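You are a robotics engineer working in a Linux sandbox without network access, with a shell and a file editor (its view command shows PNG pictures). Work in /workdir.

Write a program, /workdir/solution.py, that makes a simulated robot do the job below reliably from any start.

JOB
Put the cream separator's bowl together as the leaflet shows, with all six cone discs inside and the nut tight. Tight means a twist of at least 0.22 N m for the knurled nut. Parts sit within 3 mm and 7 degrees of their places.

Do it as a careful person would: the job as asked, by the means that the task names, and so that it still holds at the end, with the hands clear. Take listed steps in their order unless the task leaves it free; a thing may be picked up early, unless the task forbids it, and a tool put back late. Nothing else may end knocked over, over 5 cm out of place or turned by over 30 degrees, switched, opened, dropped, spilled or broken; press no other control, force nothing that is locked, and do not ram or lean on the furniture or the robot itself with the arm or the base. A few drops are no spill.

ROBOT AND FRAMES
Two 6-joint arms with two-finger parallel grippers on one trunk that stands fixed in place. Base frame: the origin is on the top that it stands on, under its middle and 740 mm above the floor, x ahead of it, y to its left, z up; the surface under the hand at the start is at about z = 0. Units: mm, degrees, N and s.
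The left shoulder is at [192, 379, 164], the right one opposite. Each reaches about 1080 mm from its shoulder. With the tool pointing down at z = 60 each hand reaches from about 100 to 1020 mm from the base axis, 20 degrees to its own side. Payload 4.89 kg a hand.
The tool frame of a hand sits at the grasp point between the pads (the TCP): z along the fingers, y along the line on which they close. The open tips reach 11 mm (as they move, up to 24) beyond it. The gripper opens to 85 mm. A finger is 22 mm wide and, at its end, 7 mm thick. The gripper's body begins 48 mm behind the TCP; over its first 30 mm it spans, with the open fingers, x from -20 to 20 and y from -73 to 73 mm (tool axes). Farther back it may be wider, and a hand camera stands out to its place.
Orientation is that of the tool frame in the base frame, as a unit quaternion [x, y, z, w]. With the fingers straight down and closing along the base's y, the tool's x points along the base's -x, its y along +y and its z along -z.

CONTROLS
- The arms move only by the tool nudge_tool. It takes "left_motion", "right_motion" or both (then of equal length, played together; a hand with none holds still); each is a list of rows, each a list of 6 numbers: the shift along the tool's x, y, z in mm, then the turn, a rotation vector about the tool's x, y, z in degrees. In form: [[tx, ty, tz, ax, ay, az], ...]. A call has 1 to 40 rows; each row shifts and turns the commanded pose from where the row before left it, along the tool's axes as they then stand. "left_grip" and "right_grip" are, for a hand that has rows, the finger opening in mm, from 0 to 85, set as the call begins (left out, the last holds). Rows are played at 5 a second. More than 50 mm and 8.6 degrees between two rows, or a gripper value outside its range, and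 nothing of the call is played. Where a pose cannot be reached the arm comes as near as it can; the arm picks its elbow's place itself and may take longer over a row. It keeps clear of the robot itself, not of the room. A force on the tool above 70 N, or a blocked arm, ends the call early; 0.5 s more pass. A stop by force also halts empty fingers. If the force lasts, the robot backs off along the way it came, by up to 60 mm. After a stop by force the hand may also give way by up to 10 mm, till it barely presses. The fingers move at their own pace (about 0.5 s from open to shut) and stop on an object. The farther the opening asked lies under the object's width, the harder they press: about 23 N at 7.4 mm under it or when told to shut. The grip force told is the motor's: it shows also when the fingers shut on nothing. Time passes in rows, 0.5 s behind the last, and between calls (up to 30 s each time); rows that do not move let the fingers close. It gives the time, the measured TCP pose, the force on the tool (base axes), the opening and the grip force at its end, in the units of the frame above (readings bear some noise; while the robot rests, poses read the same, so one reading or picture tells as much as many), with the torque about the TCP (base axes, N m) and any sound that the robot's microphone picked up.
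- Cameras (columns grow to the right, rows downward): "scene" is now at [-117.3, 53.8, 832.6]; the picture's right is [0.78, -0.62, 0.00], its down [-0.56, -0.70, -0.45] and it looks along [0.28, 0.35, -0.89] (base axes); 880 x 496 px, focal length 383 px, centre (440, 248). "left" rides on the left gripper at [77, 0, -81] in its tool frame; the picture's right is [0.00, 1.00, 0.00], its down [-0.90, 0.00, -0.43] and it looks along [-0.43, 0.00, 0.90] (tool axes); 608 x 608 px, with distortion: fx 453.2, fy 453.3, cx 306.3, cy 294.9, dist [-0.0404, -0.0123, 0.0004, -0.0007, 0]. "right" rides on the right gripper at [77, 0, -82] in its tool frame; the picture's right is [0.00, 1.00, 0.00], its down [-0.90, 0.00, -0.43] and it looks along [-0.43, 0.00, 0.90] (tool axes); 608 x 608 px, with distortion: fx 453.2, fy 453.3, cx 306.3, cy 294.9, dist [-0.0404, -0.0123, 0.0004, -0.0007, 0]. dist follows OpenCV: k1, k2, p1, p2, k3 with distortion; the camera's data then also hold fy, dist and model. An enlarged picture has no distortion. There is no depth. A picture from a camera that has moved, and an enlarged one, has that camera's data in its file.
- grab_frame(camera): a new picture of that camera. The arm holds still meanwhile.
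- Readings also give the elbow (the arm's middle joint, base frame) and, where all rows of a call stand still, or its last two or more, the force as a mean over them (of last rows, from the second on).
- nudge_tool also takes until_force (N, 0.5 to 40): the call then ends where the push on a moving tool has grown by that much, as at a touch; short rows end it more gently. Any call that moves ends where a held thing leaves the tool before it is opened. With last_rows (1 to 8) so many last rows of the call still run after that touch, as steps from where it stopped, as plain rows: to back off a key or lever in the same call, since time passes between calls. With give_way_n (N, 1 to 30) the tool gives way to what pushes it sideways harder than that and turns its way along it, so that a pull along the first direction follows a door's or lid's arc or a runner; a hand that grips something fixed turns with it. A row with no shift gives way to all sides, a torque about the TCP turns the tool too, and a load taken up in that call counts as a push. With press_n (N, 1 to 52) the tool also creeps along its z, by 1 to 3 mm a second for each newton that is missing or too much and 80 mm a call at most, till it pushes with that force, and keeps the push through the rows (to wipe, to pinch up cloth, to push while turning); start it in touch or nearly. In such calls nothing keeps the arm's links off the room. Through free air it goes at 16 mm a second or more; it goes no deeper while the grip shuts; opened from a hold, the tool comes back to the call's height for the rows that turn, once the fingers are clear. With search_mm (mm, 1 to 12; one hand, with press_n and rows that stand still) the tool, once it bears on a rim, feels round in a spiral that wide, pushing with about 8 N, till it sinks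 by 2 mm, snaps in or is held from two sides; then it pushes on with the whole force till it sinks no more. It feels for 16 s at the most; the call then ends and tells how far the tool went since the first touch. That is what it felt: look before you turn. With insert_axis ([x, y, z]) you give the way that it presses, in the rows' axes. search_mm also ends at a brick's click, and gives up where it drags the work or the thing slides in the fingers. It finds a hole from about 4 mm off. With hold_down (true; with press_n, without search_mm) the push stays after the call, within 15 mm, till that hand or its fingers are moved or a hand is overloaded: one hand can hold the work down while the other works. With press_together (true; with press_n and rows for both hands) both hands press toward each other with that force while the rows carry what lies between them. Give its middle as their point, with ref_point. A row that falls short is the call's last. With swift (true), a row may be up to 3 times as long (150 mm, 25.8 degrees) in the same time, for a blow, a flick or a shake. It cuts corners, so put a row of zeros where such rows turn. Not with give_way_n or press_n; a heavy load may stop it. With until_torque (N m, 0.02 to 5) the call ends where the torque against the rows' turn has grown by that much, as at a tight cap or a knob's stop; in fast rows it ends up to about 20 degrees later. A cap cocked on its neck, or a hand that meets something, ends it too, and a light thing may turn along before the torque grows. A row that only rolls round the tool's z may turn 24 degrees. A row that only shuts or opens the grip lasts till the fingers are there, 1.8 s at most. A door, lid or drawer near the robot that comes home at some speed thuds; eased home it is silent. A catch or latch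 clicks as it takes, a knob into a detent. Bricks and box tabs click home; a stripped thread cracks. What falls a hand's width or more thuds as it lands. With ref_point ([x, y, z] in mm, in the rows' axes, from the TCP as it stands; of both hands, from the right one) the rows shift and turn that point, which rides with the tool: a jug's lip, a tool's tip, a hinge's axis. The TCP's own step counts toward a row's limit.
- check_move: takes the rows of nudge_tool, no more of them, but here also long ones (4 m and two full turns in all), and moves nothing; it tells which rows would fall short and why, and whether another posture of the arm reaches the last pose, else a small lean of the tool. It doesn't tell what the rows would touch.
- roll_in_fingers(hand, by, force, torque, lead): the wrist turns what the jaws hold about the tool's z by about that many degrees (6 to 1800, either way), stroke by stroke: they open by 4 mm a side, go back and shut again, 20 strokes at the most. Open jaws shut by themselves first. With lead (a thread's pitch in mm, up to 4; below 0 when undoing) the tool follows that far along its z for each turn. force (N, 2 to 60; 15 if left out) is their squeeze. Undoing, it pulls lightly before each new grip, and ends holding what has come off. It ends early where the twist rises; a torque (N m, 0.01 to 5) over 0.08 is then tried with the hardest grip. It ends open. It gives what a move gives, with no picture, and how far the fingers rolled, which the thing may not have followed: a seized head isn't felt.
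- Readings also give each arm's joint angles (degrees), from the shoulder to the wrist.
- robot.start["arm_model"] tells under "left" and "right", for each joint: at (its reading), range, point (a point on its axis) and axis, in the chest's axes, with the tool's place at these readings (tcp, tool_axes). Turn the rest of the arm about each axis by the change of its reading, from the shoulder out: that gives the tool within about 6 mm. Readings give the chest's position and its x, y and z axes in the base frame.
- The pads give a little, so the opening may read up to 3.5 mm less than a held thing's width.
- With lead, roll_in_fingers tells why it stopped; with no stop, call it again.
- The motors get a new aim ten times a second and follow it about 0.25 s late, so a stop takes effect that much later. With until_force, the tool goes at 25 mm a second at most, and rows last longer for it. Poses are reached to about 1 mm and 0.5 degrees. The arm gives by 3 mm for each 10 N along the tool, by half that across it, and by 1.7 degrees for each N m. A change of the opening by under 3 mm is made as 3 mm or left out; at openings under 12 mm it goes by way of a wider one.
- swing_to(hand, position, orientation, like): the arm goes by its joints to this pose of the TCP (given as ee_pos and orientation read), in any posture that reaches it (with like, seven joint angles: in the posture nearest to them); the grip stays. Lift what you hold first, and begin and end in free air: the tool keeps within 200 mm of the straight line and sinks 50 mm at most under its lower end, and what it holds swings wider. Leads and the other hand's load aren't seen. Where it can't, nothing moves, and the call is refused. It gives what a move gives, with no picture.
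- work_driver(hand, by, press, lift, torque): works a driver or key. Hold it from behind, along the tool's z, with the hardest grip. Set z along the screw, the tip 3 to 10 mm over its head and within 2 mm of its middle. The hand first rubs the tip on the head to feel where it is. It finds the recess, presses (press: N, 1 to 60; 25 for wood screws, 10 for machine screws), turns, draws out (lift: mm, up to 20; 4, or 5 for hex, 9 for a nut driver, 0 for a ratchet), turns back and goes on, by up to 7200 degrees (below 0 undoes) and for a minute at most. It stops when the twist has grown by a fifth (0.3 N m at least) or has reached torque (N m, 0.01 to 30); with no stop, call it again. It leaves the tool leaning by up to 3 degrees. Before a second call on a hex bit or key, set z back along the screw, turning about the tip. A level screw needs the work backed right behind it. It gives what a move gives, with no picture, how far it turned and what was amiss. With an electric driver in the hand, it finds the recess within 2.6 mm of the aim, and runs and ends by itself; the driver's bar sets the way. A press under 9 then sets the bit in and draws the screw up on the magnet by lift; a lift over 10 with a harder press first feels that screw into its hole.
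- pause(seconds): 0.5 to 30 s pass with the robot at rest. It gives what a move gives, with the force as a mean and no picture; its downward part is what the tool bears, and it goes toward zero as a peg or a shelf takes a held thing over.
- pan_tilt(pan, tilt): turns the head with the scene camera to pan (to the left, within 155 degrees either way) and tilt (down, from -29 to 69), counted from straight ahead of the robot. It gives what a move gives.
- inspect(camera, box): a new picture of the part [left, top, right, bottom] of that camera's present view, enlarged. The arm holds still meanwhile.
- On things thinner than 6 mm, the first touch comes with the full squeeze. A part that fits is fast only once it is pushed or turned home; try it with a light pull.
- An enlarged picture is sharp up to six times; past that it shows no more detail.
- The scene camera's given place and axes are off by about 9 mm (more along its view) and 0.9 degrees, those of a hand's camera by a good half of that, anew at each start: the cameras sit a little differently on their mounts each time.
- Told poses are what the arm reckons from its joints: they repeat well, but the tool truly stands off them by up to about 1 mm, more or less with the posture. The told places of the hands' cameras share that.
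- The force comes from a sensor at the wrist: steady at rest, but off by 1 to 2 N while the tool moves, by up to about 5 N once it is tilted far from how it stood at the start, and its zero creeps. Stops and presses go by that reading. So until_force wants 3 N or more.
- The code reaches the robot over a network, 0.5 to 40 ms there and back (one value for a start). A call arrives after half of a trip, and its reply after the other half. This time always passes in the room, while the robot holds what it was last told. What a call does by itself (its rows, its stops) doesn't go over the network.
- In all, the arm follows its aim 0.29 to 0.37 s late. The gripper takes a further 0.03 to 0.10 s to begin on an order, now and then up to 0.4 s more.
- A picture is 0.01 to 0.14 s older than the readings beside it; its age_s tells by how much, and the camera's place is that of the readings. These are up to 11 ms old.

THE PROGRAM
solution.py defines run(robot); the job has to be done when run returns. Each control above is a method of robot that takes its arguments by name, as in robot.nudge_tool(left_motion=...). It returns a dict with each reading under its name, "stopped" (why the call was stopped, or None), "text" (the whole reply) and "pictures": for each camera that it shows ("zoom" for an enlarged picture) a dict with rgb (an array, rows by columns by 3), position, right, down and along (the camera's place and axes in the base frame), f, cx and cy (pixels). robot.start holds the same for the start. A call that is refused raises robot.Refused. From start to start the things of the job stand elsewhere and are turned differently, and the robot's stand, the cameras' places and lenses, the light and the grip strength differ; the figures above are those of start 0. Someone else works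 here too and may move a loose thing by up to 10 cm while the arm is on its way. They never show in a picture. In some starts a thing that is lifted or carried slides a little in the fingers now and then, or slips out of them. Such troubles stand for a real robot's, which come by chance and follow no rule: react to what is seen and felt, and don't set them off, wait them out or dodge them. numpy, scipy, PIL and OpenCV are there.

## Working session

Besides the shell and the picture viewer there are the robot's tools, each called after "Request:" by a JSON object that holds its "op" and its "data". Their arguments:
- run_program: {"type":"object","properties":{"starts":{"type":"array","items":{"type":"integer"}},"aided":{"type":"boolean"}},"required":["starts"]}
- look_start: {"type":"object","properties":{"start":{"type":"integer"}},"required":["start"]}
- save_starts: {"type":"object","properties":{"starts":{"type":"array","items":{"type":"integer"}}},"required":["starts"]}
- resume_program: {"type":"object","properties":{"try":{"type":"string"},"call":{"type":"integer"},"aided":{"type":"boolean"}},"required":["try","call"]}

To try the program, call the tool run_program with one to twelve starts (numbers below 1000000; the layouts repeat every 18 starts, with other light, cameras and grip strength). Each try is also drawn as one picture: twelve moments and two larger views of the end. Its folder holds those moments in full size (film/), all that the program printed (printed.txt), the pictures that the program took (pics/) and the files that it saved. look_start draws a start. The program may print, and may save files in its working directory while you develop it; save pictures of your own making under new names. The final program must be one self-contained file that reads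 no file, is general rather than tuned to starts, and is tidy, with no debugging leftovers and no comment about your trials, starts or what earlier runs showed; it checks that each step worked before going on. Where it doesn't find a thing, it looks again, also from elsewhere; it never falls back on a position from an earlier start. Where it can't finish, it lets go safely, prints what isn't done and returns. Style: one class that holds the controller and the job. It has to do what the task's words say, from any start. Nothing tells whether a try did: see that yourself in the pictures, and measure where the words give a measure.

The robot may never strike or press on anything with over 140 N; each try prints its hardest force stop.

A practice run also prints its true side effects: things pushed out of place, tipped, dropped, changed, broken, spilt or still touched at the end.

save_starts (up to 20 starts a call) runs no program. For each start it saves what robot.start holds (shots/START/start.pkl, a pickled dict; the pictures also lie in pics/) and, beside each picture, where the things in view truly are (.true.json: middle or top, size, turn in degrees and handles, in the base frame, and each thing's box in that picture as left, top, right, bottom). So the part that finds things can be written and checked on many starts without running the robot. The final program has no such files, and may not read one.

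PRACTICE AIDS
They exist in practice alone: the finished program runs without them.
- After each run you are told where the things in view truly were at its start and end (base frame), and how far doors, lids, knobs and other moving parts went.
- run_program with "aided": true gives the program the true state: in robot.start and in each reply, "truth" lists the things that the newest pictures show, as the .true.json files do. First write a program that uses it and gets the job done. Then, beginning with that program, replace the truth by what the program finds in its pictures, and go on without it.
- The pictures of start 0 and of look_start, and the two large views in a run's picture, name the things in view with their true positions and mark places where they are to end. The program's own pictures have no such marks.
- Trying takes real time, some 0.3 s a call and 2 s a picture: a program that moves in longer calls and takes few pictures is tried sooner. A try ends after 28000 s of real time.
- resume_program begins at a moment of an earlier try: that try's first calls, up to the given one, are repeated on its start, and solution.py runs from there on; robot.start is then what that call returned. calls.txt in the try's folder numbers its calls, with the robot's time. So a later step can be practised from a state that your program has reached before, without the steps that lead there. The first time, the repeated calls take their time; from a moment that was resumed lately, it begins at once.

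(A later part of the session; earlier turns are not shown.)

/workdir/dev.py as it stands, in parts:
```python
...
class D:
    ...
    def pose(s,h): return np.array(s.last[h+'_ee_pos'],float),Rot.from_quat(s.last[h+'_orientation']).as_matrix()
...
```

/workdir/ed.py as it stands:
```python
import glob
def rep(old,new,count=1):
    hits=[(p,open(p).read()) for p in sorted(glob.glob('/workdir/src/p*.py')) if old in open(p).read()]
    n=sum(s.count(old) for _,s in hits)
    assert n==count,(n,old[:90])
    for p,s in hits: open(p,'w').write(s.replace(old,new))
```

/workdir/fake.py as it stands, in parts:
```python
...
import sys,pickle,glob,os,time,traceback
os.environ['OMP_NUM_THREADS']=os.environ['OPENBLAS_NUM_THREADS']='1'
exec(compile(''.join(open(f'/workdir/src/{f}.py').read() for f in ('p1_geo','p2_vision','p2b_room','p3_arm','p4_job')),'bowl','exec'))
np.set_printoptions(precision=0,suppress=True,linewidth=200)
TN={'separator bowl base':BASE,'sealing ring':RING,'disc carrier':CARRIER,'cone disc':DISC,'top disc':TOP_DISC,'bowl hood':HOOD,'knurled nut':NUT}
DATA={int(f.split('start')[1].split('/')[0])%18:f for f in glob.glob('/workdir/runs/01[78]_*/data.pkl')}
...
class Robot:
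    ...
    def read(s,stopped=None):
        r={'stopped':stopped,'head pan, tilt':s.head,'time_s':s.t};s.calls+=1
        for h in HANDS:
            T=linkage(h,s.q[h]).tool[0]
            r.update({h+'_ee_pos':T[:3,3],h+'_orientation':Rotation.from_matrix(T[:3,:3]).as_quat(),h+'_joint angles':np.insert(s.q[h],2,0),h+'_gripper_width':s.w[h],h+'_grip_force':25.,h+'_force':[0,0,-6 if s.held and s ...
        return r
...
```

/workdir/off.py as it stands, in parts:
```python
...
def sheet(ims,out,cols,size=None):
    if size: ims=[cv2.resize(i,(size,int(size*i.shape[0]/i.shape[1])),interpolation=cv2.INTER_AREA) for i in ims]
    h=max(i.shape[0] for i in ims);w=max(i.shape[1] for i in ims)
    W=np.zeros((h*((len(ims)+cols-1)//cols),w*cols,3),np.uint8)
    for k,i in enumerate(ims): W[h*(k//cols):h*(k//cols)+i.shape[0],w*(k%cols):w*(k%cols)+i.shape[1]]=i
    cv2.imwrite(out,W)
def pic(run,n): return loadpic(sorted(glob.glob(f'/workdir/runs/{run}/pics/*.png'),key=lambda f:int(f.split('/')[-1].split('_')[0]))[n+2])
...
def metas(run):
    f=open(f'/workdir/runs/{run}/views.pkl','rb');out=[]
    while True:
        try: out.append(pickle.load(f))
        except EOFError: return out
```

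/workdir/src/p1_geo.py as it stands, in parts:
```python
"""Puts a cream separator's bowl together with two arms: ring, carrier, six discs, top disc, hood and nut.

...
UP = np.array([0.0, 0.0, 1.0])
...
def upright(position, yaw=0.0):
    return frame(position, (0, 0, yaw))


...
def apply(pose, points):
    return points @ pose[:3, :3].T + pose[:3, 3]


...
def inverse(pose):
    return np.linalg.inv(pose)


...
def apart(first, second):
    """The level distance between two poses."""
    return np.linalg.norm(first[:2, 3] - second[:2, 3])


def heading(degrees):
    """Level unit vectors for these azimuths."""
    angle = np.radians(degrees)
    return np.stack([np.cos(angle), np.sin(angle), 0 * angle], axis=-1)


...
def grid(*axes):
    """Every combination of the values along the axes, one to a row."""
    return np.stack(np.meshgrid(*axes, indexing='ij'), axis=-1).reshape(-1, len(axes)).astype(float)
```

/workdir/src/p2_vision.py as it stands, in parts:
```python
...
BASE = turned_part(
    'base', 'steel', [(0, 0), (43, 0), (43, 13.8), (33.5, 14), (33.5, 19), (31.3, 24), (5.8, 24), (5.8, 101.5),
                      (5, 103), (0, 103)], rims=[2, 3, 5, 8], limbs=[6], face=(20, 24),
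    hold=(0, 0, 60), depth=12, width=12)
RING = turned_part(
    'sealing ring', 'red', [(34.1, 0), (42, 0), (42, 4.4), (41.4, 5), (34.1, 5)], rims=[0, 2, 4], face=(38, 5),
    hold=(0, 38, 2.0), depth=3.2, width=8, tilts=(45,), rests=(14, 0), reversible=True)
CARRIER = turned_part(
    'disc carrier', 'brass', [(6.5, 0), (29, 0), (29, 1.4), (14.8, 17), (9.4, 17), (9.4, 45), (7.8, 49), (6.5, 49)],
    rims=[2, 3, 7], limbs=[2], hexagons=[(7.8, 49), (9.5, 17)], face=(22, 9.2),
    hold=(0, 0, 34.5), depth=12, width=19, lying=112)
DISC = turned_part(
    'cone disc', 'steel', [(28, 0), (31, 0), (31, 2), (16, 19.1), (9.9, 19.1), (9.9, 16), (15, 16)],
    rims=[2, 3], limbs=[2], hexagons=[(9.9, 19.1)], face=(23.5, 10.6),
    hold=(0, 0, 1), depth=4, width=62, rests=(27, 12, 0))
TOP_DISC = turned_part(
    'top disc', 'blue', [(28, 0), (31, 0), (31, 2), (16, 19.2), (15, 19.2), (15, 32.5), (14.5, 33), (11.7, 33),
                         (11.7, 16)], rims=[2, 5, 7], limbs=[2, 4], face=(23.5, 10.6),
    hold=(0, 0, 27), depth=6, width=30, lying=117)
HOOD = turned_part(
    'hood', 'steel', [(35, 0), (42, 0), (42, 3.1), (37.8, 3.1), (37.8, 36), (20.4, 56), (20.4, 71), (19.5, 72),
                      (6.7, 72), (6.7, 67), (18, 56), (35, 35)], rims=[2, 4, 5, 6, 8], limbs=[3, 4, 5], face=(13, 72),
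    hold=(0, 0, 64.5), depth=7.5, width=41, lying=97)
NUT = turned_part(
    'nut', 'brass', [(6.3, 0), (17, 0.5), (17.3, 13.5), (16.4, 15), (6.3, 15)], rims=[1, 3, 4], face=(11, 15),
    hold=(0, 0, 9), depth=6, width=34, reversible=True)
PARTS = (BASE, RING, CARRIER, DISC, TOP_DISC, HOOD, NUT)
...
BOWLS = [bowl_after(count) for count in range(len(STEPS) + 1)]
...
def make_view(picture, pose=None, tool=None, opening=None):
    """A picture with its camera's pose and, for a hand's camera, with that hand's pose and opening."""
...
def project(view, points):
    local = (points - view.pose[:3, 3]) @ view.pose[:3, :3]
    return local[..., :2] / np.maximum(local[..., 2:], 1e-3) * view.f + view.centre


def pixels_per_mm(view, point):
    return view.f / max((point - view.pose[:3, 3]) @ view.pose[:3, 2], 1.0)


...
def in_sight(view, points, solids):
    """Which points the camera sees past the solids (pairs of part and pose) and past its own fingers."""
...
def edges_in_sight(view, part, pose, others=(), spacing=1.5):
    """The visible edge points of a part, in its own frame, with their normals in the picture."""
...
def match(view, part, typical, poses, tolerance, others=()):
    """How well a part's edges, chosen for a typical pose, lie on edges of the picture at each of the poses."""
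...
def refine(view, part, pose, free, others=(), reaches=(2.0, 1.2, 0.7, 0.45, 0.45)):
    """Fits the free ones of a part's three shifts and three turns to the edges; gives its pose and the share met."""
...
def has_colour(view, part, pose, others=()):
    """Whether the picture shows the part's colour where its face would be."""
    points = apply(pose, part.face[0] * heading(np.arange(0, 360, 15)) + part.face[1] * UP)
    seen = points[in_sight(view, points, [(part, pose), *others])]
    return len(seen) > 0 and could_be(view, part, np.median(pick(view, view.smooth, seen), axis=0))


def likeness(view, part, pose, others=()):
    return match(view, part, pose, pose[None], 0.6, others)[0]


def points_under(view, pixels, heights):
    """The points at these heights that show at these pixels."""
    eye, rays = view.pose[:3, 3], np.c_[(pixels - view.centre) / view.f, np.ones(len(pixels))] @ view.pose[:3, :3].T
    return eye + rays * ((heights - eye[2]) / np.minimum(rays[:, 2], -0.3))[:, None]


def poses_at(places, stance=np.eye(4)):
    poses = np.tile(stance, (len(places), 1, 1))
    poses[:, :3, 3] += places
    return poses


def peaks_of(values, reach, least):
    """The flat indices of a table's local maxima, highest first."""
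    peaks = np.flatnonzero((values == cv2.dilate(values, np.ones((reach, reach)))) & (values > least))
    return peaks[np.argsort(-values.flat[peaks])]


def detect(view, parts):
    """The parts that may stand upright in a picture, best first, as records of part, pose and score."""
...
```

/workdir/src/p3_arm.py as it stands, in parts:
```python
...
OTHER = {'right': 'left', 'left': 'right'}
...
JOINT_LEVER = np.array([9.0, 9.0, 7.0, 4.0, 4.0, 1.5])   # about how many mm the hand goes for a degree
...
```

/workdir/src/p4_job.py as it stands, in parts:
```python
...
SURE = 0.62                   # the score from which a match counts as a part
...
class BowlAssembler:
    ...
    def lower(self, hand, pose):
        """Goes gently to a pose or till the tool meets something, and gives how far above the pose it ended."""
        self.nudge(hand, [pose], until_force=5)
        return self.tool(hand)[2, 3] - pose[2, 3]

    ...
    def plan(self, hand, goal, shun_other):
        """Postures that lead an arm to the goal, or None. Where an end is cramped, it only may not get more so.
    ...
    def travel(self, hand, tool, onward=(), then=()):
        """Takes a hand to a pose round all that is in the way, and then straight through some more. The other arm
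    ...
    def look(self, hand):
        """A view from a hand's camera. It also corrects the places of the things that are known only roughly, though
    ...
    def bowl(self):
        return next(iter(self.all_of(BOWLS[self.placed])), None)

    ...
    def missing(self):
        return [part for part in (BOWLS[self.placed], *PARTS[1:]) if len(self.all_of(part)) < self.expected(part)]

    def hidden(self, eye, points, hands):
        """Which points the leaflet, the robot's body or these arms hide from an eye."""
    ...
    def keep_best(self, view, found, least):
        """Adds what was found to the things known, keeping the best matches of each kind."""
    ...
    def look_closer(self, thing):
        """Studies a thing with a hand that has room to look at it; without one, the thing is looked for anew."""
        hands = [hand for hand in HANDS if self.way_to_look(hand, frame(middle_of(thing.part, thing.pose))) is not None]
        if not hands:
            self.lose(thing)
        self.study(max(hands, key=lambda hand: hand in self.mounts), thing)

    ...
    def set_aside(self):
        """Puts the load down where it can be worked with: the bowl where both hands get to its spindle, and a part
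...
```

View /workdir/tmp.png

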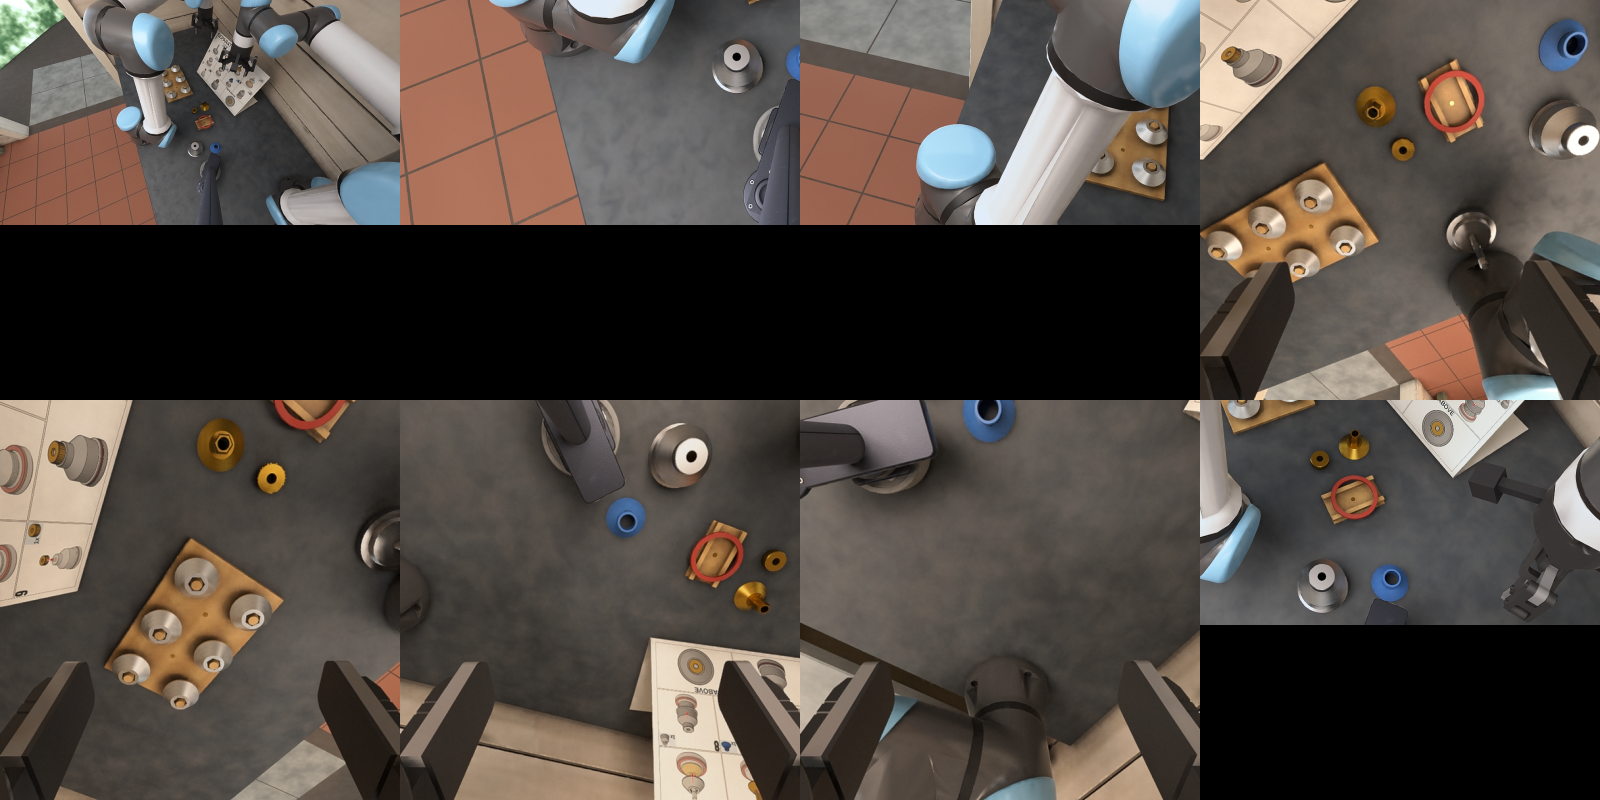

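```bash
cd /workdir && cat > lib2.py <<'EOF'
import sys,pickle,glob,os
exec(compile(''.join(open(f'/workdir/src/{f}.py').read() for f in ('p1_geo','p2_vision','p2b_room','p3_arm','p4_job')),'bowl','exec'))
from off import pic,metas,sheet
np.set_printoptions(precision=2,suppress=True,linewidth=200)
def view_of(run,m):
    return make_view(pic(run,m['n']),m['pose'],m['tool'],m['opening'])
def drawn(view,part,pose,img=None,col=(0,255,0)):
    if img is None: img=view.image.clip(0,255).astype(np.uint8)[:,:,::-1].copy()
    P,N=edges_in_sight(view,part,pose)
    for u in project(view,apply(pose,P)): cv2.circle(img,tuple(np.rint(u*16).astype(int).tolist()),10,col,-1,cv2.LINE_AA,4)
    return img
EOF
python3 - <<'EOF'
from lib2 import *
r='035_start310'
M={m['n']:m for m in metas(r)}
v=view_of(r,M[6])
print([(t['name'],t['centre']) for t in M[6]['truth'] if 'base' in t['name']])
for f in detect(v,[BASE]): print(f.pose[:3,3],round(f.score,2))
p=upright((140,316,0))
p2=refine(v,BASE,p,(0,1),reaches=(8,5,3.0,2.0,1.0,0.7))[0]
print(p2[:3,3],likeness(v,BASE,p2),has_colour(v,BASE,p2), pixels_per_mm(v,p2[:3,3]), v.size)
part=BASE;height=0
step = max(2.0, 3.0 * pixels_per_mm(v, points_under(v, v.centre[None], height)[0]))
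columns, rows = np.arange(0, v.size[0], step), np.arange(0, v.size[1], step)
poses = poses_at(points_under(v, grid(columns, rows), height))
typical = poses[len(columns) // 2 * len(rows) + len(rows) // 2]
scores = match(v, part, typical, poses, 2.0).reshape(len(columns), len(rows))
for k in peaks_of(scores,11,0.2)[:14]: print(poses[k][:3,3],scores.flat[k].round(2))
im=drawn(v,BASE,p2);u=project(v,p2[:3,3]).astype(int)
a=v.image.clip(0,255).astype(np.uint8)[:,:,::-1]
sheet([cv2.resize(x[u[1]-80:u[1]+80,u[0]-80:u[0]+80],None,fx=3,fy=3) for x in (a,im)],'tmp.png',2)
EOF
```

```text
[('separator bowl base', [140.0, 316.0, 52.0])]
[412.35 462.68   0.  ] 0.65
[413.88 320.58   0.  ] 0.53
[483.52 392.4    0.  ] 0.52
[343.05 390.39   0.  ] 0.52
[ 92.95 106.12   0.  ] 0.45
[138.82 315.4    0.  ] 0.45
[138.75 315.76   0.  ] 0.44201429164414574 True 0.8263334645187503 [608 608]
[252.38 114.65   0.  ] 0.6
[414.73 319.24   0.  ] 0.54
[484.47 393.28   0.  ] 0.54
[345.16 391.09   0.  ] 0.5
[411.87 464.47   0.  ] 0.49
[137.95 314.78   0.  ] 0.49
[554.72 468.5   -0.  ] 0.48
[ 93.41 105.54   0.  ] 0.48
[135.55   8.86   0.  ] 0.47
[351.11 156.48   0.  ] 0.4
[ 10.54 661.98   0.  ] 0.32
[ 57.22 716.31   0.  ] 0.3
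[ 58.4  103.67   0.  ] 0.3
[ 25.79 117.05   0.  ] 0.29
```

View /workdir/tmp.png

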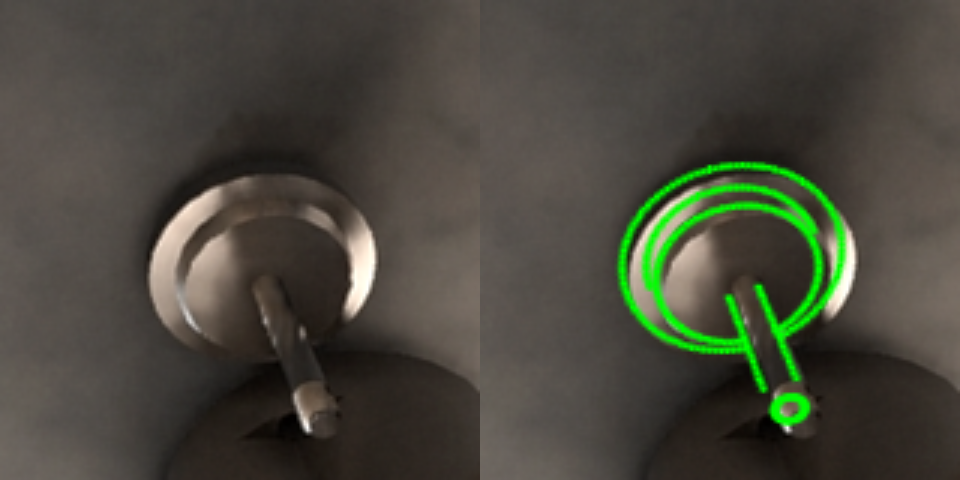

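```bash
cd /workdir && python3 - <<'EOF'
from lib2 import *
r='035_start310'
M={m['n']:m for m in metas(r)}
v=view_of(r,M[6])
p=upright((138,315,0))
ax=np.arange(-8,8.1,1)
for tol in (2.0,0.6):
    s=match(v,BASE,p,poses_at(grid(ax,ax,[0]),p),tol).reshape(len(ax),-1)
    print(tol);print((s*100).astype(int)[::1,::1])
    k=np.unravel_index(s.argmax(),s.shape);print(ax[k[0]],ax[k[1]],s.max())
q=upright((138+ax[k[0]],315+ax[k[1]],0))
q2,sup=refine(v,BASE,q,(0,1),reaches=(1,0.7));print(q2[:3,3],sup,likeness(v,BASE,q2))
print(v.pose.round(2),v.centre,v.f)
EOF
```

```text
2.0
[[28 29 27 27 28 29 32 35 39 42 46 48 49 49 49 48 46]
 [29 28 28 28 29 32 35 38 41 45 47 49 51 50 50 50 47]
 [28 28 28 29 31 34 38 40 43 47 49 50 52 52 51 50 47]
 [28 28 30 31 34 37 41 44 46 48 49 50 51 51 51 50 48]
 [29 30 32 33 37 40 43 46 48 48 50 50 50 51 51 49 48]
 [30 32 33 36 40 43 46 48 49 50 50 50 50 50 50 49 49]
 [32 34 37 40 43 45 48 49 50 50 50 50 50 50 49 49 48]
 [34 36 40 43 46 48 50 50 50 50 50 49 49 49 49 49 48]
 [36 39 43 45 48 49 50 50 50 50 48 48 49 48 49 48 46]
 [39 42 44 46 49 50 50 51 50 49 48 48 48 47 47 46 45]
 [40 43 46 47 50 50 51 50 49 48 48 47 46 46 46 44 42]
 [41 44 46 48 48 50 50 49 48 47 47 46 45 45 43 42 41]
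 [42 43 46 47 48 48 49 48 47 47 45 44 43 41 41 40 38]
 [42 44 45 45 46 46 46 46 44 44 42 41 40 39 39 38 37]
 [40 42 43 43 44 44 44 43 42 41 40 39 39 38 38 37 35]
 [39 39 40 40 41 41 41 41 40 39 38 38 37 37 37 36 35]
 [36 36 37 39 38 38 38 39 37 37 37 37 36 37 36 35 35]]
-6.0 5.0 0.5230332499176032
0.6
[[26 24 23 21 20 20 22 25 29 34 39 43 46 48 48 46 44]
 [25 24 23 22 20 21 22 27 33 39 43 48 52 53 52 50 46]
 [26 24 23 22 22 23 25 30 36 43 47 52 55 57 55 52 48]
 [27 26 24 23 25 25 29 35 41 45 48 52 56 57 56 52 47]
 [27 26 25 25 26 29 34 39 44 47 50 52 54 55 55 50 45]
 [26 26 27 28 31 33 38 44 47 48 50 51 52 53 51 48 42]
 [26 28 31 33 36 38 41 46 48 49 49 49 50 50 48 44 38]
 [29 32 36 38 41 42 44 47 48 48 48 47 46 45 44 41 36]
 [32 36 40 42 44 45 46 46 47 46 44 43 41 41 39 37 33]
 [34 38 42 45 46 47 46 45 44 44 41 39 37 37 36 35 33]
 [36 39 43 45 47 47 47 45 43 40 38 36 35 34 35 35 34]
 [37 40 43 46 47 48 47 44 42 39 36 34 35 34 34 34 33]
 [36 40 43 45 46 45 45 43 40 37 34 34 33 34 33 32 34]
 [35 39 41 43 43 43 42 41 37 34 33 32 32 32 32 33 33]
 [33 36 38 38 39 38 39 36 34 32 31 31 32 32 31 33 33]
 [30 31 33 34 34 34 34 33 32 31 31 31 32 32 32 33 33]
 [28 27 29 29 29 30 31 32 32 32 32 32 33 33 33 32 32]]
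-5.0 5.0 0.5726802368223726
[133.42 318.83   0.  ] 0.4672897196261682 0.5511723338148302
[[ -0.96  -0.25  -0.12 332.93]
 [ -0.28   0.87   0.41  83.28]
 [ -0.     0.43  -0.9  442.52]
 [  0.     0.     0.     1.  ]] [305.2 294. ] 428.6
```

```bash
cd /workdir && cat > t_depth.py <<'EOF'
import os;os.environ['OMP_NUM_THREADS']=os.environ['OPENBLAS_NUM_THREADS']='1'
from lib2 import *
import time
TN={'separator bowl base':BASE,'sealing ring':RING,'disc carrier':CARRIER,'cone disc':DISC,'top disc':TOP_DISC,'bowl hood':HOOD,'knurled nut':NUT}
runs=sorted(os.path.basename(r) for r in glob.glob('runs/03[0-5]_start*')+glob.glob('runs/02[89]_start*'))[int(sys.argv[1])::2]
t0=time.time()
for r in runs:
    if time.time()-t0>500: break
    try: ms=[m for m in metas(r) if m['tool'] is not None and m['step']==0 and not m['load']][:7]
    except Exception: continue
    for m in ms:
        v=view_of(r,m)
        for name,part in TN.items():
            ts=[t for t in m['truth'] if t['name']==name and t['tilt']<3]
            ext=np.vstack([part.radius*heading(np.arange(0,360,45)),part.height*UP])
            ps=[upright((*t['centre'][:2],part.rests[0])) for t in ts]
            ps=[p for p in ps if in_sight(v,apply(p,ext),[]).all() and apply(inverse(v.pose),p[:3,3])[2]>(250 if part is BASE else 330)]
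            if not ps: continue
            fs=detect(v,[part])
            for p in ps: print(name.replace(' ','_'),round(apply(inverse(v.pose),p[:3,3])[2]),round(max([f.score for f in fs if apart(f.pose,p)<22]+[0]),2),r,m['n'],flush=True)
EOF
(python3 t_depth.py 0 > d0.txt &) ; python3 t_depth.py 1 > d1.txt; sleep 10; python3 - <<'EOF'
import numpy as np
rows=[l.split() for f in ('d0.txt','d1.txt') for l in open('/workdir/'+f)]
for name in sorted({r[0] for r in rows}):
    d=np.array([[float(r[1]),float(r[2])] for r in rows if r[0]==name])
    print(name.ljust(20),' '.join(f'{lo}:{(m:=(d[:,0]>=lo)&(d[:,0]<lo+50)).sum()}/{(d[m,1]>.62).mean() if m.any() else 0:.2f}' for lo in range(250,650,50)))
EOF
```

```text
bowl_hood            250:0/0.00 300:12/1.00 350:3/0.67 400:6/0.83 450:7/1.00 500:3/1.00 550:1/1.00 600:0/0.00
cone_disc            250:0/0.00 300:41/0.95 350:121/0.98 400:79/1.00 450:68/1.00 500:20/1.00 550:7/1.00 600:3/1.00
disc_carrier         250:0/0.00 300:16/1.00 350:12/0.92 400:15/0.93 450:9/0.89 500:6/1.00 550:1/1.00 600:0/0.00
knurled_nut          250:0/0.00 300:6/0.83 350:14/1.00 400:11/0.91 450:12/0.92 500:1/1.00 550:1/1.00 600:2/0.00
sealing_ring         250:0/0.00 300:10/1.00 350:14/1.00 400:8/1.00 450:2/1.00 500:0/0.00 550:3/1.00 600:1/1.00
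separator_bowl_base  250:46/0.93 300:55/1.00 350:6/0.67 400:8/0.88 450:6/1.00 500:11/0.64 550:2/1.00 600:0/0.00
top_disc             250:0/0.00 300:11/1.00 350:11/1.00 400:7/1.00 450:7/1.00 500:2/0.50 550:2/1.00 600:1/0.00
```

```bash
cd /workdir && python3 - <<'EOF'
from ed import rep
rep('''            unseen['head'][shown] *= 0.01
            unseen['hand'][shown] *= 0.03
''','''            unseen['head'] *= 1 - 0.99 * shown
            unseen['hand'] *= 1 - 0.97 * shown
''')
rep('''        """Takes a hand's camera to where it sees the most weight, and gives its view and the cells shown.
        While the tall spindle's place is unknown, the arm whose shoulder may sweep over it stays still."""''',
'''        """Takes a hand's camera to where it sees the most weight, and gives its view and how well that shows each
        cell. While the tall spindle's place is unknown, the arm whose shoulder may sweep over it stays still."""''')
rep('''                shown = (abs(x) < 0.5 * depth) & (y > -0.5 * depth) & (y < 0.25 * depth) & (depth < 520)
                shown[shown] = ~self.hidden(camera[:3, 3], cells[shown], [OTHER[hand]])
                way = np.linalg.norm((joints - self.joints(hand)) * JOINT_LEVER)
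                options.append((shown @ weights / (1500 + way), hand, tool, shown))
        _, hand, tool, shown = max(options, key=lambda option: option[0])
        self.travel(hand, tool)
        return self.look(hand), shown
''','''                shown = (abs(x) < 0.5 * depth) & (y > -0.5 * depth) & (y < 0.25 * depth)
                shown[shown] = ~self.hidden(camera[:3, 3], cells[shown], [OTHER[hand]])
                shown = shown * np.interp(depth, (350, 500, 600), (1, 0.6, 0))
                way = np.linalg.norm((joints - self.joints(hand)) * JOINT_LEVER)
                options.append((shown @ weights / (1500 + way), hand, joints, tool, shown))
        for _, hand, joints, tool, shown in sorted(options, key=lambda option: -option[0])[:9:3]:
            if self.plan(hand, joints, shun_other=not self.bowl) is not None:
                self.travel(hand, tool)
                return self.look(hand), shown
        raise RuntimeError('there is no clear way to look from elsewhere')
''')
rep('''        """Notes the parts that a picture shows. After trouble, a missing one may also lie any way up."""
        self.keep_best(view, detect(view, list(filter(self.expected, (BOWLS[self.placed], *PARTS[1:])))), SURE)
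        for part in self.missing() if self.troubles else ():
''','''        """Notes the parts that a picture shows. One that the fingers have been at may also lie any way up, and so may
        any that stays missing."""
        self.keep_best(view, detect(view, list(filter(self.expected, (BOWLS[self.placed], *PARTS[1:])))), SURE)
        for part in [part for part in self.missing() if part.name in self.touched or self.troubles > 3]:
''')
rep('''        self.nut_foot = None    # the nut's height on the thread
''','''        self.touched = set()    # the names of the parts that the fingers have been at in the present step
        self.nut_foot = None    # the nut's height on the thread
''')
rep('''        short = self.lower(hand, grasp)
        if short > 4.5:
            raise RuntimeError(f'the fingers met''','''        self.touched.add(part.name)
        short = self.lower(hand, grasp)
        if short > 4.5:
            raise RuntimeError(f'the fingers met''')
rep('''                self.troubles = 0
            except''','''                self.troubles, self.touched = 0, set()
            except''')
rep('''        """Moves the bowl if no hand gets this part to its spindle, unless it is the part itself that is in the way."""''',
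'''        """Moves the bowl if no hand gets this part to its spindle, unless it is the part itself that is in the way.
        A bowl that can't be taken either is looked at from near by."""''')
rep('''            self.bowl_moves += 1
            self.set_aside()
''','''            self.bowl_moves += 1
            self.set_aside()
        elif self.bowl.score < 1:
            self.look_closer(self.bowl)
''')
EOF
grep -n "TROUBLE" runs/035_*/log.txt runs/033_*/log.txt | cut -d'|' -f1 | sed 's/runs.//; s/.log.txt//' | cut -c1-130
```

```text
035_start306:123:TROUBLE the fingers shut on 0 mm, not on the disc carrier 
035_start306:134:TROUBLE the disc carrier is no longer where it was seen 
035_start306:219:TROUBLE the cone disc stuck 13 mm above its place 
035_start307:443:TROUBLE the hood stuck 11 mm above its place 
035_start310:32:TROUBLE no clear way for the right hand 
035_start310:269:TROUBLE neither hand can get the sealing ring onto the spindle 
035_start310:292:TROUBLE the fingers met something 5 mm above their hold on the sealing ring 
035_start310:521:TROUBLE neither hand can get the sealing ring onto the spindle 
035_start310:589:TROUBLE no clear way for the left hand 
035_start310:791:TROUBLE neither hand can get the sealing ring onto the spindle 
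035_start310:903:TROUBLE no clear way for the left hand 
035_start310:948:TROUBLE the sealing ring met something on its way down 
035_start310:958:TROUBLE the sealing ring met something on its way down 
035_start310:1128:TROUBLE neither hand can get the sealing ring onto the spindle 
035_start310:1290:TROUBLE neither hand can get the sealing ring onto the spindle 
035_start310:1457:TROUBLE neither hand can get the sealing ring onto the spindle 
035_start314:123:TROUBLE the base is no longer where it was seen 
035_start318:35:TROUBLE the base is no longer where it was seen 
035_start318:218:TROUBLE the disc carrier slipped out of the fingers 
035_start322:508:TROUBLE the hood slipped out of the fingers 
035_start322:534:TROUBLE the hood slipped out of the fingers 
035_start323:23:TROUBLE the right hand was stopped in row 12 (right hand): the arm was blocked; the commanded pose is now the meas
035_start323:120:TROUBLE the sealing ring slipped out of the fingers 
035_start323:184:TROUBLE the disc carrier slipped out of the fingers 
035_start323:551:TROUBLE the cone disc is no longer where it was seen 
035_start323:563:TROUBLE the right hand was stopped in row 1 (right hand): the arm was blocked (forearm on something outside); the
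035_start323:574:TROUBLE the cone disc is no longer where it was seen 
035_start323:627:TROUBLE the top disc slipped out of the fingers 
033_start290:102:TROUBLE the sealing ring slipped out of the fingers 
033_start290:167:TROUBLE the disc carrier slipped out of the fingers 
033_start290:198:TROUBLE the disc carrier is not on the spindle 
033_start290:250:TROUBLE the left hand fell short 
033_start290:292:TROUBLE the left hand fell short 
033_start290:325:TROUBLE no clear way for the right hand 
033_start290:386:TROUBLE no clear way for the right hand 
033_start290:431:TROUBLE no clear way for the right hand 
033_start290:496:TROUBLE no clear way for the right hand 
033_start290:537:TROUBLE no clear way for the right hand 
033_start290:577:TROUBLE the left hand fell short 
033_start290:659:TROUBLE the left hand fell short 
033_start290:711:TROUBLE the left hand fell short 
033_start291:109:TROUBLE the sealing ring slipped out of the fingers 
033_start291:138:TROUBLE the sealing ring is not on the spindle 
033_start291:150:TROUBLE the right hand cannot get at the sealing ring 
033_start291:236:TROUBLE the fingers shut on 0 mm, not on the sealing ring 
033_start291:256:TROUBLE the fingers shut on 0 mm, not on the sealing ring 
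033_start291:273:TROUBLE the left hand was stopped in row 31 (left hand): the force on the tool passed its limit at 70 N (the read
033_start291:293:TROUBLE the right hand was stopped in row 1 (right hand): the held thing left the tool; the commanded pose is now
033_start291:309:TROUBLE the left hand was stopped in row 15 (left hand): the force on the tool passed its limit at 70 N (the read
033_start291:328:TROUBLE the right hand fell short 
033_start291:348:TROUBLE the left hand fell short 
033_start291:364:TROUBLE the right hand was stopped in row 18 (right hand): the force on the tool passed its limit at 70 N (the re
033_start291:386:TROUBLE the fingers shut on 30 mm, not on the sealing ring 
033_start292:126:TROUBLE the sealing ring slipped out of the fingers 
033_start292:190:TROUBLE the disc carrier slipped out of the fingers 
033_start292:594:TROUBLE the top disc slipped out of the fingers 
033_start292:619:TROUBLE the fingers shut on 0 mm, not on the top disc 
033_start292:630:TROUBLE the top disc is no longer where it was seen 
033_start292:725:TROUBLE EXPERIMENT nut believed flipped 
033_start292:840:TROUBLE the nut slid over the thread, as it does when it is upside down 
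033_start292:1080:TROUBLE the nut does not lie in its seat 
033_start293:92:TROUBLE the sealing ring slipped out of the fingers 
033_start293:121:TROUBLE the sealing ring is not on the spindle 
033_start293:127:TROUBLE neither hand can get at the sealing ring 
033_start293:215:TROUBLE the fingers met something 35 mm above their hold on the sealing ring 
033_start293:230:TROUBLE the fingers met something 41 mm above their hold on the sealing ring 
033_start293:238:TROUBLE the fingers met something 26 mm above their hold on the sealing ring 
033_start293:254:TROUBLE the left hand was stopped in row 1 (left hand): the held thing left the tool; the commanded pose is now t
033_start293:263:TROUBLE the fingers met something 50 mm above their hold on the sealing ring 
033_start293:280:TROUBLE the fingers shut on 33 mm, not on the sealing ring 
033_start293:289:TROUBLE the fingers met something 45 mm above their hold on the sealing ring 
033_start293:304:TROUBLE the fingers shut on 0 mm, not on the sealing ring 
033_start293:313:TROUBLE the fingers met something 50 mm above their hold on the sealing ring 
033_start294:80:TROUBLE the views of the base do not agree 
033_start294:168:TROUBLE the sealing ring slipped out of the fingers 
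033_start294:283:TROUBLE the disc carrier slipped out of the fingers 
033_start294:312:TROUBLE the disc carrier is not on the spindle 
033_start294:635:TROUBLE the top disc slipped out of the fingers 
033_start294:664:TROUBLE the top disc is not on the spindle 
033_start294:670:TROUBLE neither hand can get at the top disc 
033_start294:676:TROUBLE neither hand can get at the top disc 
033_start294:682:TROUBLE neither hand can get at the top disc 
033_start294:688:TROUBLE neither hand can get at the top disc 
033_start294:694:TROUBLE neither hand can get at the top disc 
033_start294:700:TROUBLE neither hand can get at the top disc 
033_start294:706:TROUBLE neither hand can get at the top disc 
033_start294:712:TROUBLE neither hand can get at the top disc 
033_start294:718:TROUBLE neither hand can get at the top disc 
033_start294:724:TROUBLE neither hand can get at the top disc 
033_start295:100:TROUBLE the sealing ring slipped out of the fingers 
033_start295:168:TROUBLE the disc carrier slipped out of the fingers 
033_start295:197:TROUBLE the disc carrier is not on the spindle 
033_start295:590:TROUBLE the top disc slipped out of the fingers 
033_start295:708:TROUBLE the nut slipped out of the fingers 
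033_start295:738:TROUBLE the nut does not lie in its seat 
033_start295:747:TROUBLE the nut is no longer where it was seen 
033_start295:787:TROUBLE the nut slid over the thread, as it does when it is upside down 
033_start295:869:TROUBLE the nut slid over the thread, as it does when it is upside down 
033_start295:944:TROUBLE the nut slid over the thread, as it does when it is upside down 
033_start295:1009:TROUBLE the nut met something on its way down 
033_start296:121:TROUBLE the sealing ring slipped out of the fingers 
033_start296:201:TROUBLE the disc carrier slipped out of the fingers 
033_start296:230:TROUBLE the disc carrier is not on the spindle 
033_start296:615:TROUBLE the top disc slipped out of the fingers 
033_start296:640:TROUBLE the top disc slipped out of the fingers 
033_start296:751:TROUBLE the nut slipped out of the fingers 
033_start296:781:TROUBLE the nut does not lie in its seat 
033_start297:100:TROUBLE the sealing ring slipped out of the fingers 
033_start297:129:TROUBLE the sealing ring is not on the spindle 
033_start297:139:TROUBLE the sealing ring is no longer where it was seen 
033_start297:211:TROUBLE the sealing ring is no longer where it was seen 
033_start297:224:TROUBLE the sealing ring is no longer where it was seen 
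033_start297:243:TROUBLE the sealing ring is no longer where it was seen 
033_start297:278:TROUBLE the sealing ring is no longer where it was seen 
033_start297:289:TROUBLE the sealing ring is no longer where it was seen 
033_start297:299:TROUBLE the sealing ring is no longer where it was seen 
033_start297:309:TROUBLE the sealing ring is no longer where it was seen 
033_start297:319:TROUBLE the sealing ring is no longer where it was seen 
033_start297:329:TROUBLE the sealing ring is no longer where it was seen 
```

```bash
cd /workdir && sed -n 528,580p runs/035_start323/log.txt | cut -c1-260; echo; sed -n 205,225p runs/035_start306/log.txt | cut -c1-220; echo; sed -n 432,447p runs/035_start307/log.txt | cut -c1-220
```

```text
  #205 t475.9 (3) l rows10  [221.4, 220.7, 189.8] [ 20. -39. 138.  99.  90. -31.] F [0.6, 0.2, -0.7] Tz -0.02 w 74.8 0.1  ['stops so far: 1']
  #206 pic62 (1) left 
      fit base [221.  220.7   0. ] lean 0.0 sup 0.49 like 0.80
      fit base [221.1 220.8   0. ] lean 0.0 sup 0.44 like 0.84
BOWL base [221.1 220.8   0. ] lean 0.0 yaw -9.6 | err [ 0.1  0.8 -0.5] tilt 0 
   carrier dyaw -0.6
      fit cone disc [221.1 220.8  41.3] lean 0.0 sup 0.25 like 0.74
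      fit cone disc [222.  221.4  41.9] lean 0.2 sup 0.89 like 0.80
      fit cone disc [222.  221.4  41.9] lean 0.2 sup 0.89 like 0.80
SEAT True want 41.2 cone disc [222.  221.4  41.9] lean 0.2 yaw -9.9 | err [-0.   0.4  0.4] tilt 0 dyaw 0.1
ONBOWL [('separator', 0.0, 0), ('cone disc', 30.0, 0), ('cone disc', 42.0, 0), ('cone disc', 26.0, 0), ('cone disc', 34.0, 0), ('cone disc', 38.0, 0), ('disc carr', 24.0, 0), ('sealing r', 14.0, 180)]
STEP 8 cone disc call 206
PLAN left True [[20, -39, 138, 99, 90, -31], [80, -12, 30, 18, 90, 0]] 0.0s
  #207 t483.6 (8) l rows27  [-49.9, 265.6, 709.6] [ 81. -12.  30.  18.  90.   1.] F [-0.5, 0.0, -0.3] Tz -0.02 w 74.8 0.0  ['stops so far: 1']
  #208 t491.3 (8) r rows35  [225.7, 384.7, 178.8] [ 63.  46.  52.  97.  70. -91.] F [0.7, 0.9, -0.2] Tz 0.02 w 74.8 0.0  ['stops so far: 1']
  #209 t492.2 (2) r rows1  [225.2, 386.7, 180.7] [ 63.  46.  51.  97.  70. -91.] F [1.3, 0.9, -0.6] Tz 0.03 w 74.8 0.1  ['stops so far: 1']
  #210 pic63 (1) right 
      any cone disc [172.6 398.1  30.1] lean 51 score 0.24
PLAN right False [[63, 46, 51, 97, 70, -91], [67, 47, 33, 80, 90, -14], [73, 49, 42, 91, 90, 69]] 0.1s
  #211 t501.1 (9) r rows26  [174.0, 397.7, 190.5] [73. 50. 41. 91. 90. 68.] F [0.5, 0.4, 0.4] Tz -0.02 w 74.8 0.0  ['stops so far: 1']
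  #212 pic64 (1) right 
      any cone disc [158.  408.4  38.6] lean 100 score 0.31
      any cone disc [151.1 446.7  28.8] lean 102 score 0.43
TROUBLE the cone disc is no longer where it was seen | truth [('separator', [221.0, 220.0, 52.0], 0), ('cone disc', [222.0, 221.0, 39.0], 0), ('cone disc', [222.0, 221.0, 51.0], 0), ('cone disc', [445.0, 482.0, 36.0], 0), ('cone disc', [222.0, 221.0, 35.0], 0)
  #213 t508.0 (7) l rows2  [-49.8, 265.4, 709.6] [ 81. -12.  30.  18.  90.   1.] F [-0.3, -0.2, 0.0] Tz -0.02 w 74.8 0.1  ['stops so far: 1']
STEP 8 cone disc call 213
  #214 pic65 (1) scene [184, 183, 450, 333]
      any cone disc [453.7 209.4  58.1] lean 79 score 0.42
      any cone disc [194.2 222.9  29.4] lean 129 score 0.53
      any cone disc [280.3 625.3  53.2] lean 105 score 0.62
NOTE hood(131,-62,0)2.00 base(221,221,0)2.00 top(101,138,0)1.00 nut(-26,105,0)1.00 cone(289,624,56)0.62 missing []
TAKE left cone disc [289.4 623.9  55.7]
PLAN right True [[73, 50, 41, 91, 90, 68], [80, -12, 30, 18, 90, 0]] 0.0s
  #215 t524.5 (19) r rows35  [-48.0, -263.1, 709.4] [ 80. -12.  30.  18.  90.  -0.] F [0.4, 0.7, -0.1] Tz -0.02 w 74.8 0.0  ['the right forearm leant on something, up to 45 N', 'hardest press of base, trunk or arm so far: 45 N', 'stops so far: 1']
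  #216 t526.5 (3) r rows1  [-56.2, -257.1, 707.9] [ 84. -11.  30.  19.  90.   4.] F [0.7, 0.6, 0.2] Tz -0.02 w 74.8 0.0 row 1 (right hand): the arm was blocked (forearm on something outside) ['the right forearm leant on something, up to 74 N', 'hardest press o
TROUBLE the right hand was stopped in row 1 (right hand): the arm was blocked (forearm on something outside); the commanded pose is now the measured one | truth [('separator', [221.0, 220.0, 52.0], 0), ('cone disc', [222.0, 221.0, 39.0], 0), ('cone disc', [222
  #217 t527.6 (1) l rows2  [-49.8, 265.5, 709.5] [ 81. -12.  30.  18.  90.   1.] F [0.1, -0.3, -0.1] Tz -0.03 w 70.8 0.2  ['hardest press of base, trunk or arm so far: 74 N', 'stops so far: 2']
STEP 8 cone disc call 217
TAKE left cone disc [289.4 623.9  55.7]
  #218 t536.6 (9) l rows40  [280.3, 625.3, 190.7] [-70. -30. 135. 105.  90.  91.] F [0.1, 0.7, -0.6] Tz -0.01 w 70.8 0.1  ['hardest press of base, trunk or arm so far: 74 N', 'stops so far: 2']
  #219 t537.5 (1) l rows1  [280.4, 625.2, 190.8] [-70. -30. 135. 105.  90.  91.] F [0.4, 0.2, -0.5] Tz -0.01 w 70.8 0.2  ['hardest press of base, trunk or arm so far: 74 N', 'stops so far: 2']
  #220 pic66 (1) left 
      any cone disc [268.8 626.4  32.4] lean 70 score 0.06
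  #221 t545.9 (9) l rows20  [268.4, 635.3, 190.6] [-72. -30. 135. 105.  90. -32.] F [-0.2, 0.5, -1.1] Tz -0.03 w 70.8 0.1  ['hardest press of base, trunk or arm so far: 74 N', 'stops so far: 2']
  #222 pic67 (1) left 
      any cone disc [265.3 627.7  32.2] lean 80 score 0.04
TROUBLE the cone disc is no longer where it was seen | truth [('separator', [221.0, 220.0, 52.0], 0), ('cone disc', [222.0, 221.0, 39.0], 0), ('cone disc', [222.0, 221.0, 51.0], 0), ('cone disc', [445.0, 482.0, 36.0], 0), ('cone disc', [222.0, 221.0, 35.0], 0)
  #223 t550.7 (5) l rows2  [268.4, 635.3, 190.6] [-72. -30. 135. 105.  90. -32.] F [-0.1, 0.6, -0.9] Tz -0.02 w 70.8 0.0  ['hardest press of base, trunk or arm so far: 74 N', 'stops so far: 2']
STEP 8 cone disc call 223
  #224 t554.4 (3) l rows10  [356.9, 508.7, 348.4] [-42. -29. 111.  82.  90.  38.] F [0.5, 0.0, -0.6] Tz -0.01 w 70.8 0.0  ['hardest press of base, trunk or arm so far: 74 N', 'stops so far: 2']
  #225 pic68 (2) left 
NOTE hood(131,-62,0)2.00 base(221,221,0)2.00 top(101,138,0)1.00 nut(-26,105,0)1.00 cone(446,482,27)0.82 missing []
TAKE left cone disc [445.6 482.   27. ]

      fit base [308.6 483.7   0. ] lean 0.0 sup 0.58 like 0.91
      fit base [309.8 482.6   0. ] lean 0.0 sup 0.47 like 0.68
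BOWL base [309.8 482.6   0. ] lean 0.0 yaw -12.5 | err [ 0.8 -1.4 -0.5] tilt 0 
   carrier dyaw 16.5
  #85 t192.2 (3) l rows3  [337.1, 431.5, 143.3] [-31. -32. 143. 111.  90. -94.] F [0.7, -0.5, -0.5] Tz 0.0 w 61.5 31.0  
  #86 pic31 (1) left 
      fit cone disc [336.5 431.5 126.6] lean 0.2 sup 0.96 like 0.79
LOAD moved [ 0.1 -0.  -0. ] [-0.  -0.1 -0. ] cone disc [336.5 431.5 126.6] lean 0.2 yaw -72.3 | err [-0.4 -0.5  0.1] tilt 0 dyaw -0.3
      fit base [308.7 483.6   0. ] lean 0.0 sup 0.59 like 0.91
      fit base [309.4 482.1   0. ] lean 0.0 sup 0.51 like 0.75
BOWL base [309.4 482.1   0. ] lean 0.0 yaw -19.9 | err [ 0.4 -1.9 -0.5] tilt 0 
   carrier dyaw 9.1
  #87 t194.3 (3) l rows5  [310.3, 482.6, 142.5] [ -46.  -36.  144.  108.   90. -116.] F [0.9, -0.5, 0.6] Tz 0.02 w 61.5 30.4  
  #88 t198.2 (8) l rows2 {'until_force': 5} [310.1, 482.6, 70.8] [ -46.  -28.  153.  125.   90. -116.] F [-0.6, 0.1, 0.0] Tz -0.02 w 61.5 31.1 row 2 (left hand): TOUCH 
TROUBLE the cone disc stuck 13 mm above its place | truth [('separator', [309.0, 484.0, 52.0], 0), ('cone disc', [337.0, 432.0, 136.0], 0), ('cone disc', [413.0, 450.0, 36.0], 0), ('cone disc', [481.0, 518.0, 36.0], 0), 
  #89 t199.6 (3) l rows4  [309.3, 481.3, 189.3] [ -46.  -39.  138.   99.   90. -116.] F [1.0, 0.2, -1.1] Tz 0.0 w 61.5 30.5  
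  #90 t200.4 (2) l rows1  [311.2, 483.2, 190.6] [ -45.  -39.  138.   99.   90. -116.] F [0.0, -0.4, -1.2] Tz -0.01 w 61.5 31.2  
STEP 3 cone disc call 90
  #91 t202.1 (3) l rows5  [329.9, 428.9, 143.1] [ -32.  -34.  144.  110.   90. -102.] F [0.1, -0.4, -0.1] Tz 0.01 w 61.5 30.6  
  #92 pic32 (1) left 
      fit cone disc [329.4 429.  126.6] lean 0.6 sup 0.97 like 0.80

  #166 t333.6 (5) l rows7  [239.0, -40.2, 205.4] [ 53.   1. 110. 111.  90. 113.] F [-0.3, 0.5, -2.8] Tz -0.01 w 38.8 36.2  
PLAN left False [[53, 1, 110, 111, 90, 113], [32, -13, 118, 105, 90, -45], [21, -13, 122, 110, 90, -26]] 0.2s
  #167 t339.6 (13) l rows26  [363.6, 162.5, 204.7] [ 21. -13. 122. 110.  90. -26.] F [0.0, 0.3, -2.6] Tz 0.0 w 38.8 36.0  
  #168 pic46 (1) left 
      fit hood [363.4 162.7 126.2] lean 0.2 sup 0.92 like 0.88
LOAD moved [-0.4  0.3  1. ] [ 0.2 -0.2  0. ] hood [363.4 162.7 126.2] lean 0.2 yaw -106.8 | err [-0.7  0.9  1.2] tilt 0 
      fit base [323.9 203.5   0. ] lean 0.0 sup 0.63 like 0.87
      fit base [323.1 203.3   0. ] lean 0.0 sup 0.67 like 0.61
BOWL base [323.1 203.3   0. ] lean 0.0 yaw -16.5 | err [ 0.1  0.3 -0.5] tilt 0 
  #169 t341.5 (4) l rows4  [324.0, 202.2, 204.0] [ 16. -22. 129. 106.  90. -30.] F [0.0, 0.1, -2.7] Tz -0.02 w 38.8 37.0  
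  #170 t346.3 (16) l rows3 {'until_force': 5} [323.3, 202.2, 106.6] [ 16. -14. 140. 125.  90. -30.] F [-0.1, 0.5, -2.9] Tz 0.0 w 38.8 36.7 row 3 (left hand): TOUCH 
TROUBLE the hood stuck 11 mm above its place | truth [('separator', [323.0, 203.0, 52.0], 0), ('cone disc', [324.0, 204.0, 43.0], 0), ('cone disc', [324.0, 204.0, 47.0], 0), ('cone disc', [324.0, 204.0, 55.0], 0), ('cone
  #171 t347.7 (4) l rows4  [322.7, 202.4, 205.0] [ 16. -22. 129. 106.  90. -30.] F [-0.1, 0.9, -3.1] Tz 0.0 w 38.8 36.7  
STEP 10 hood call 171
  #172 t349.8 (4) l rows7  [378.7, 186.3, 204.6] [ 17. -13. 123. 109.  90.  -0.] F [-0.4, 0.4, -2.6] Tz -0.01 w 38.8 37.0  
  #173 pic47 (1) left 
```

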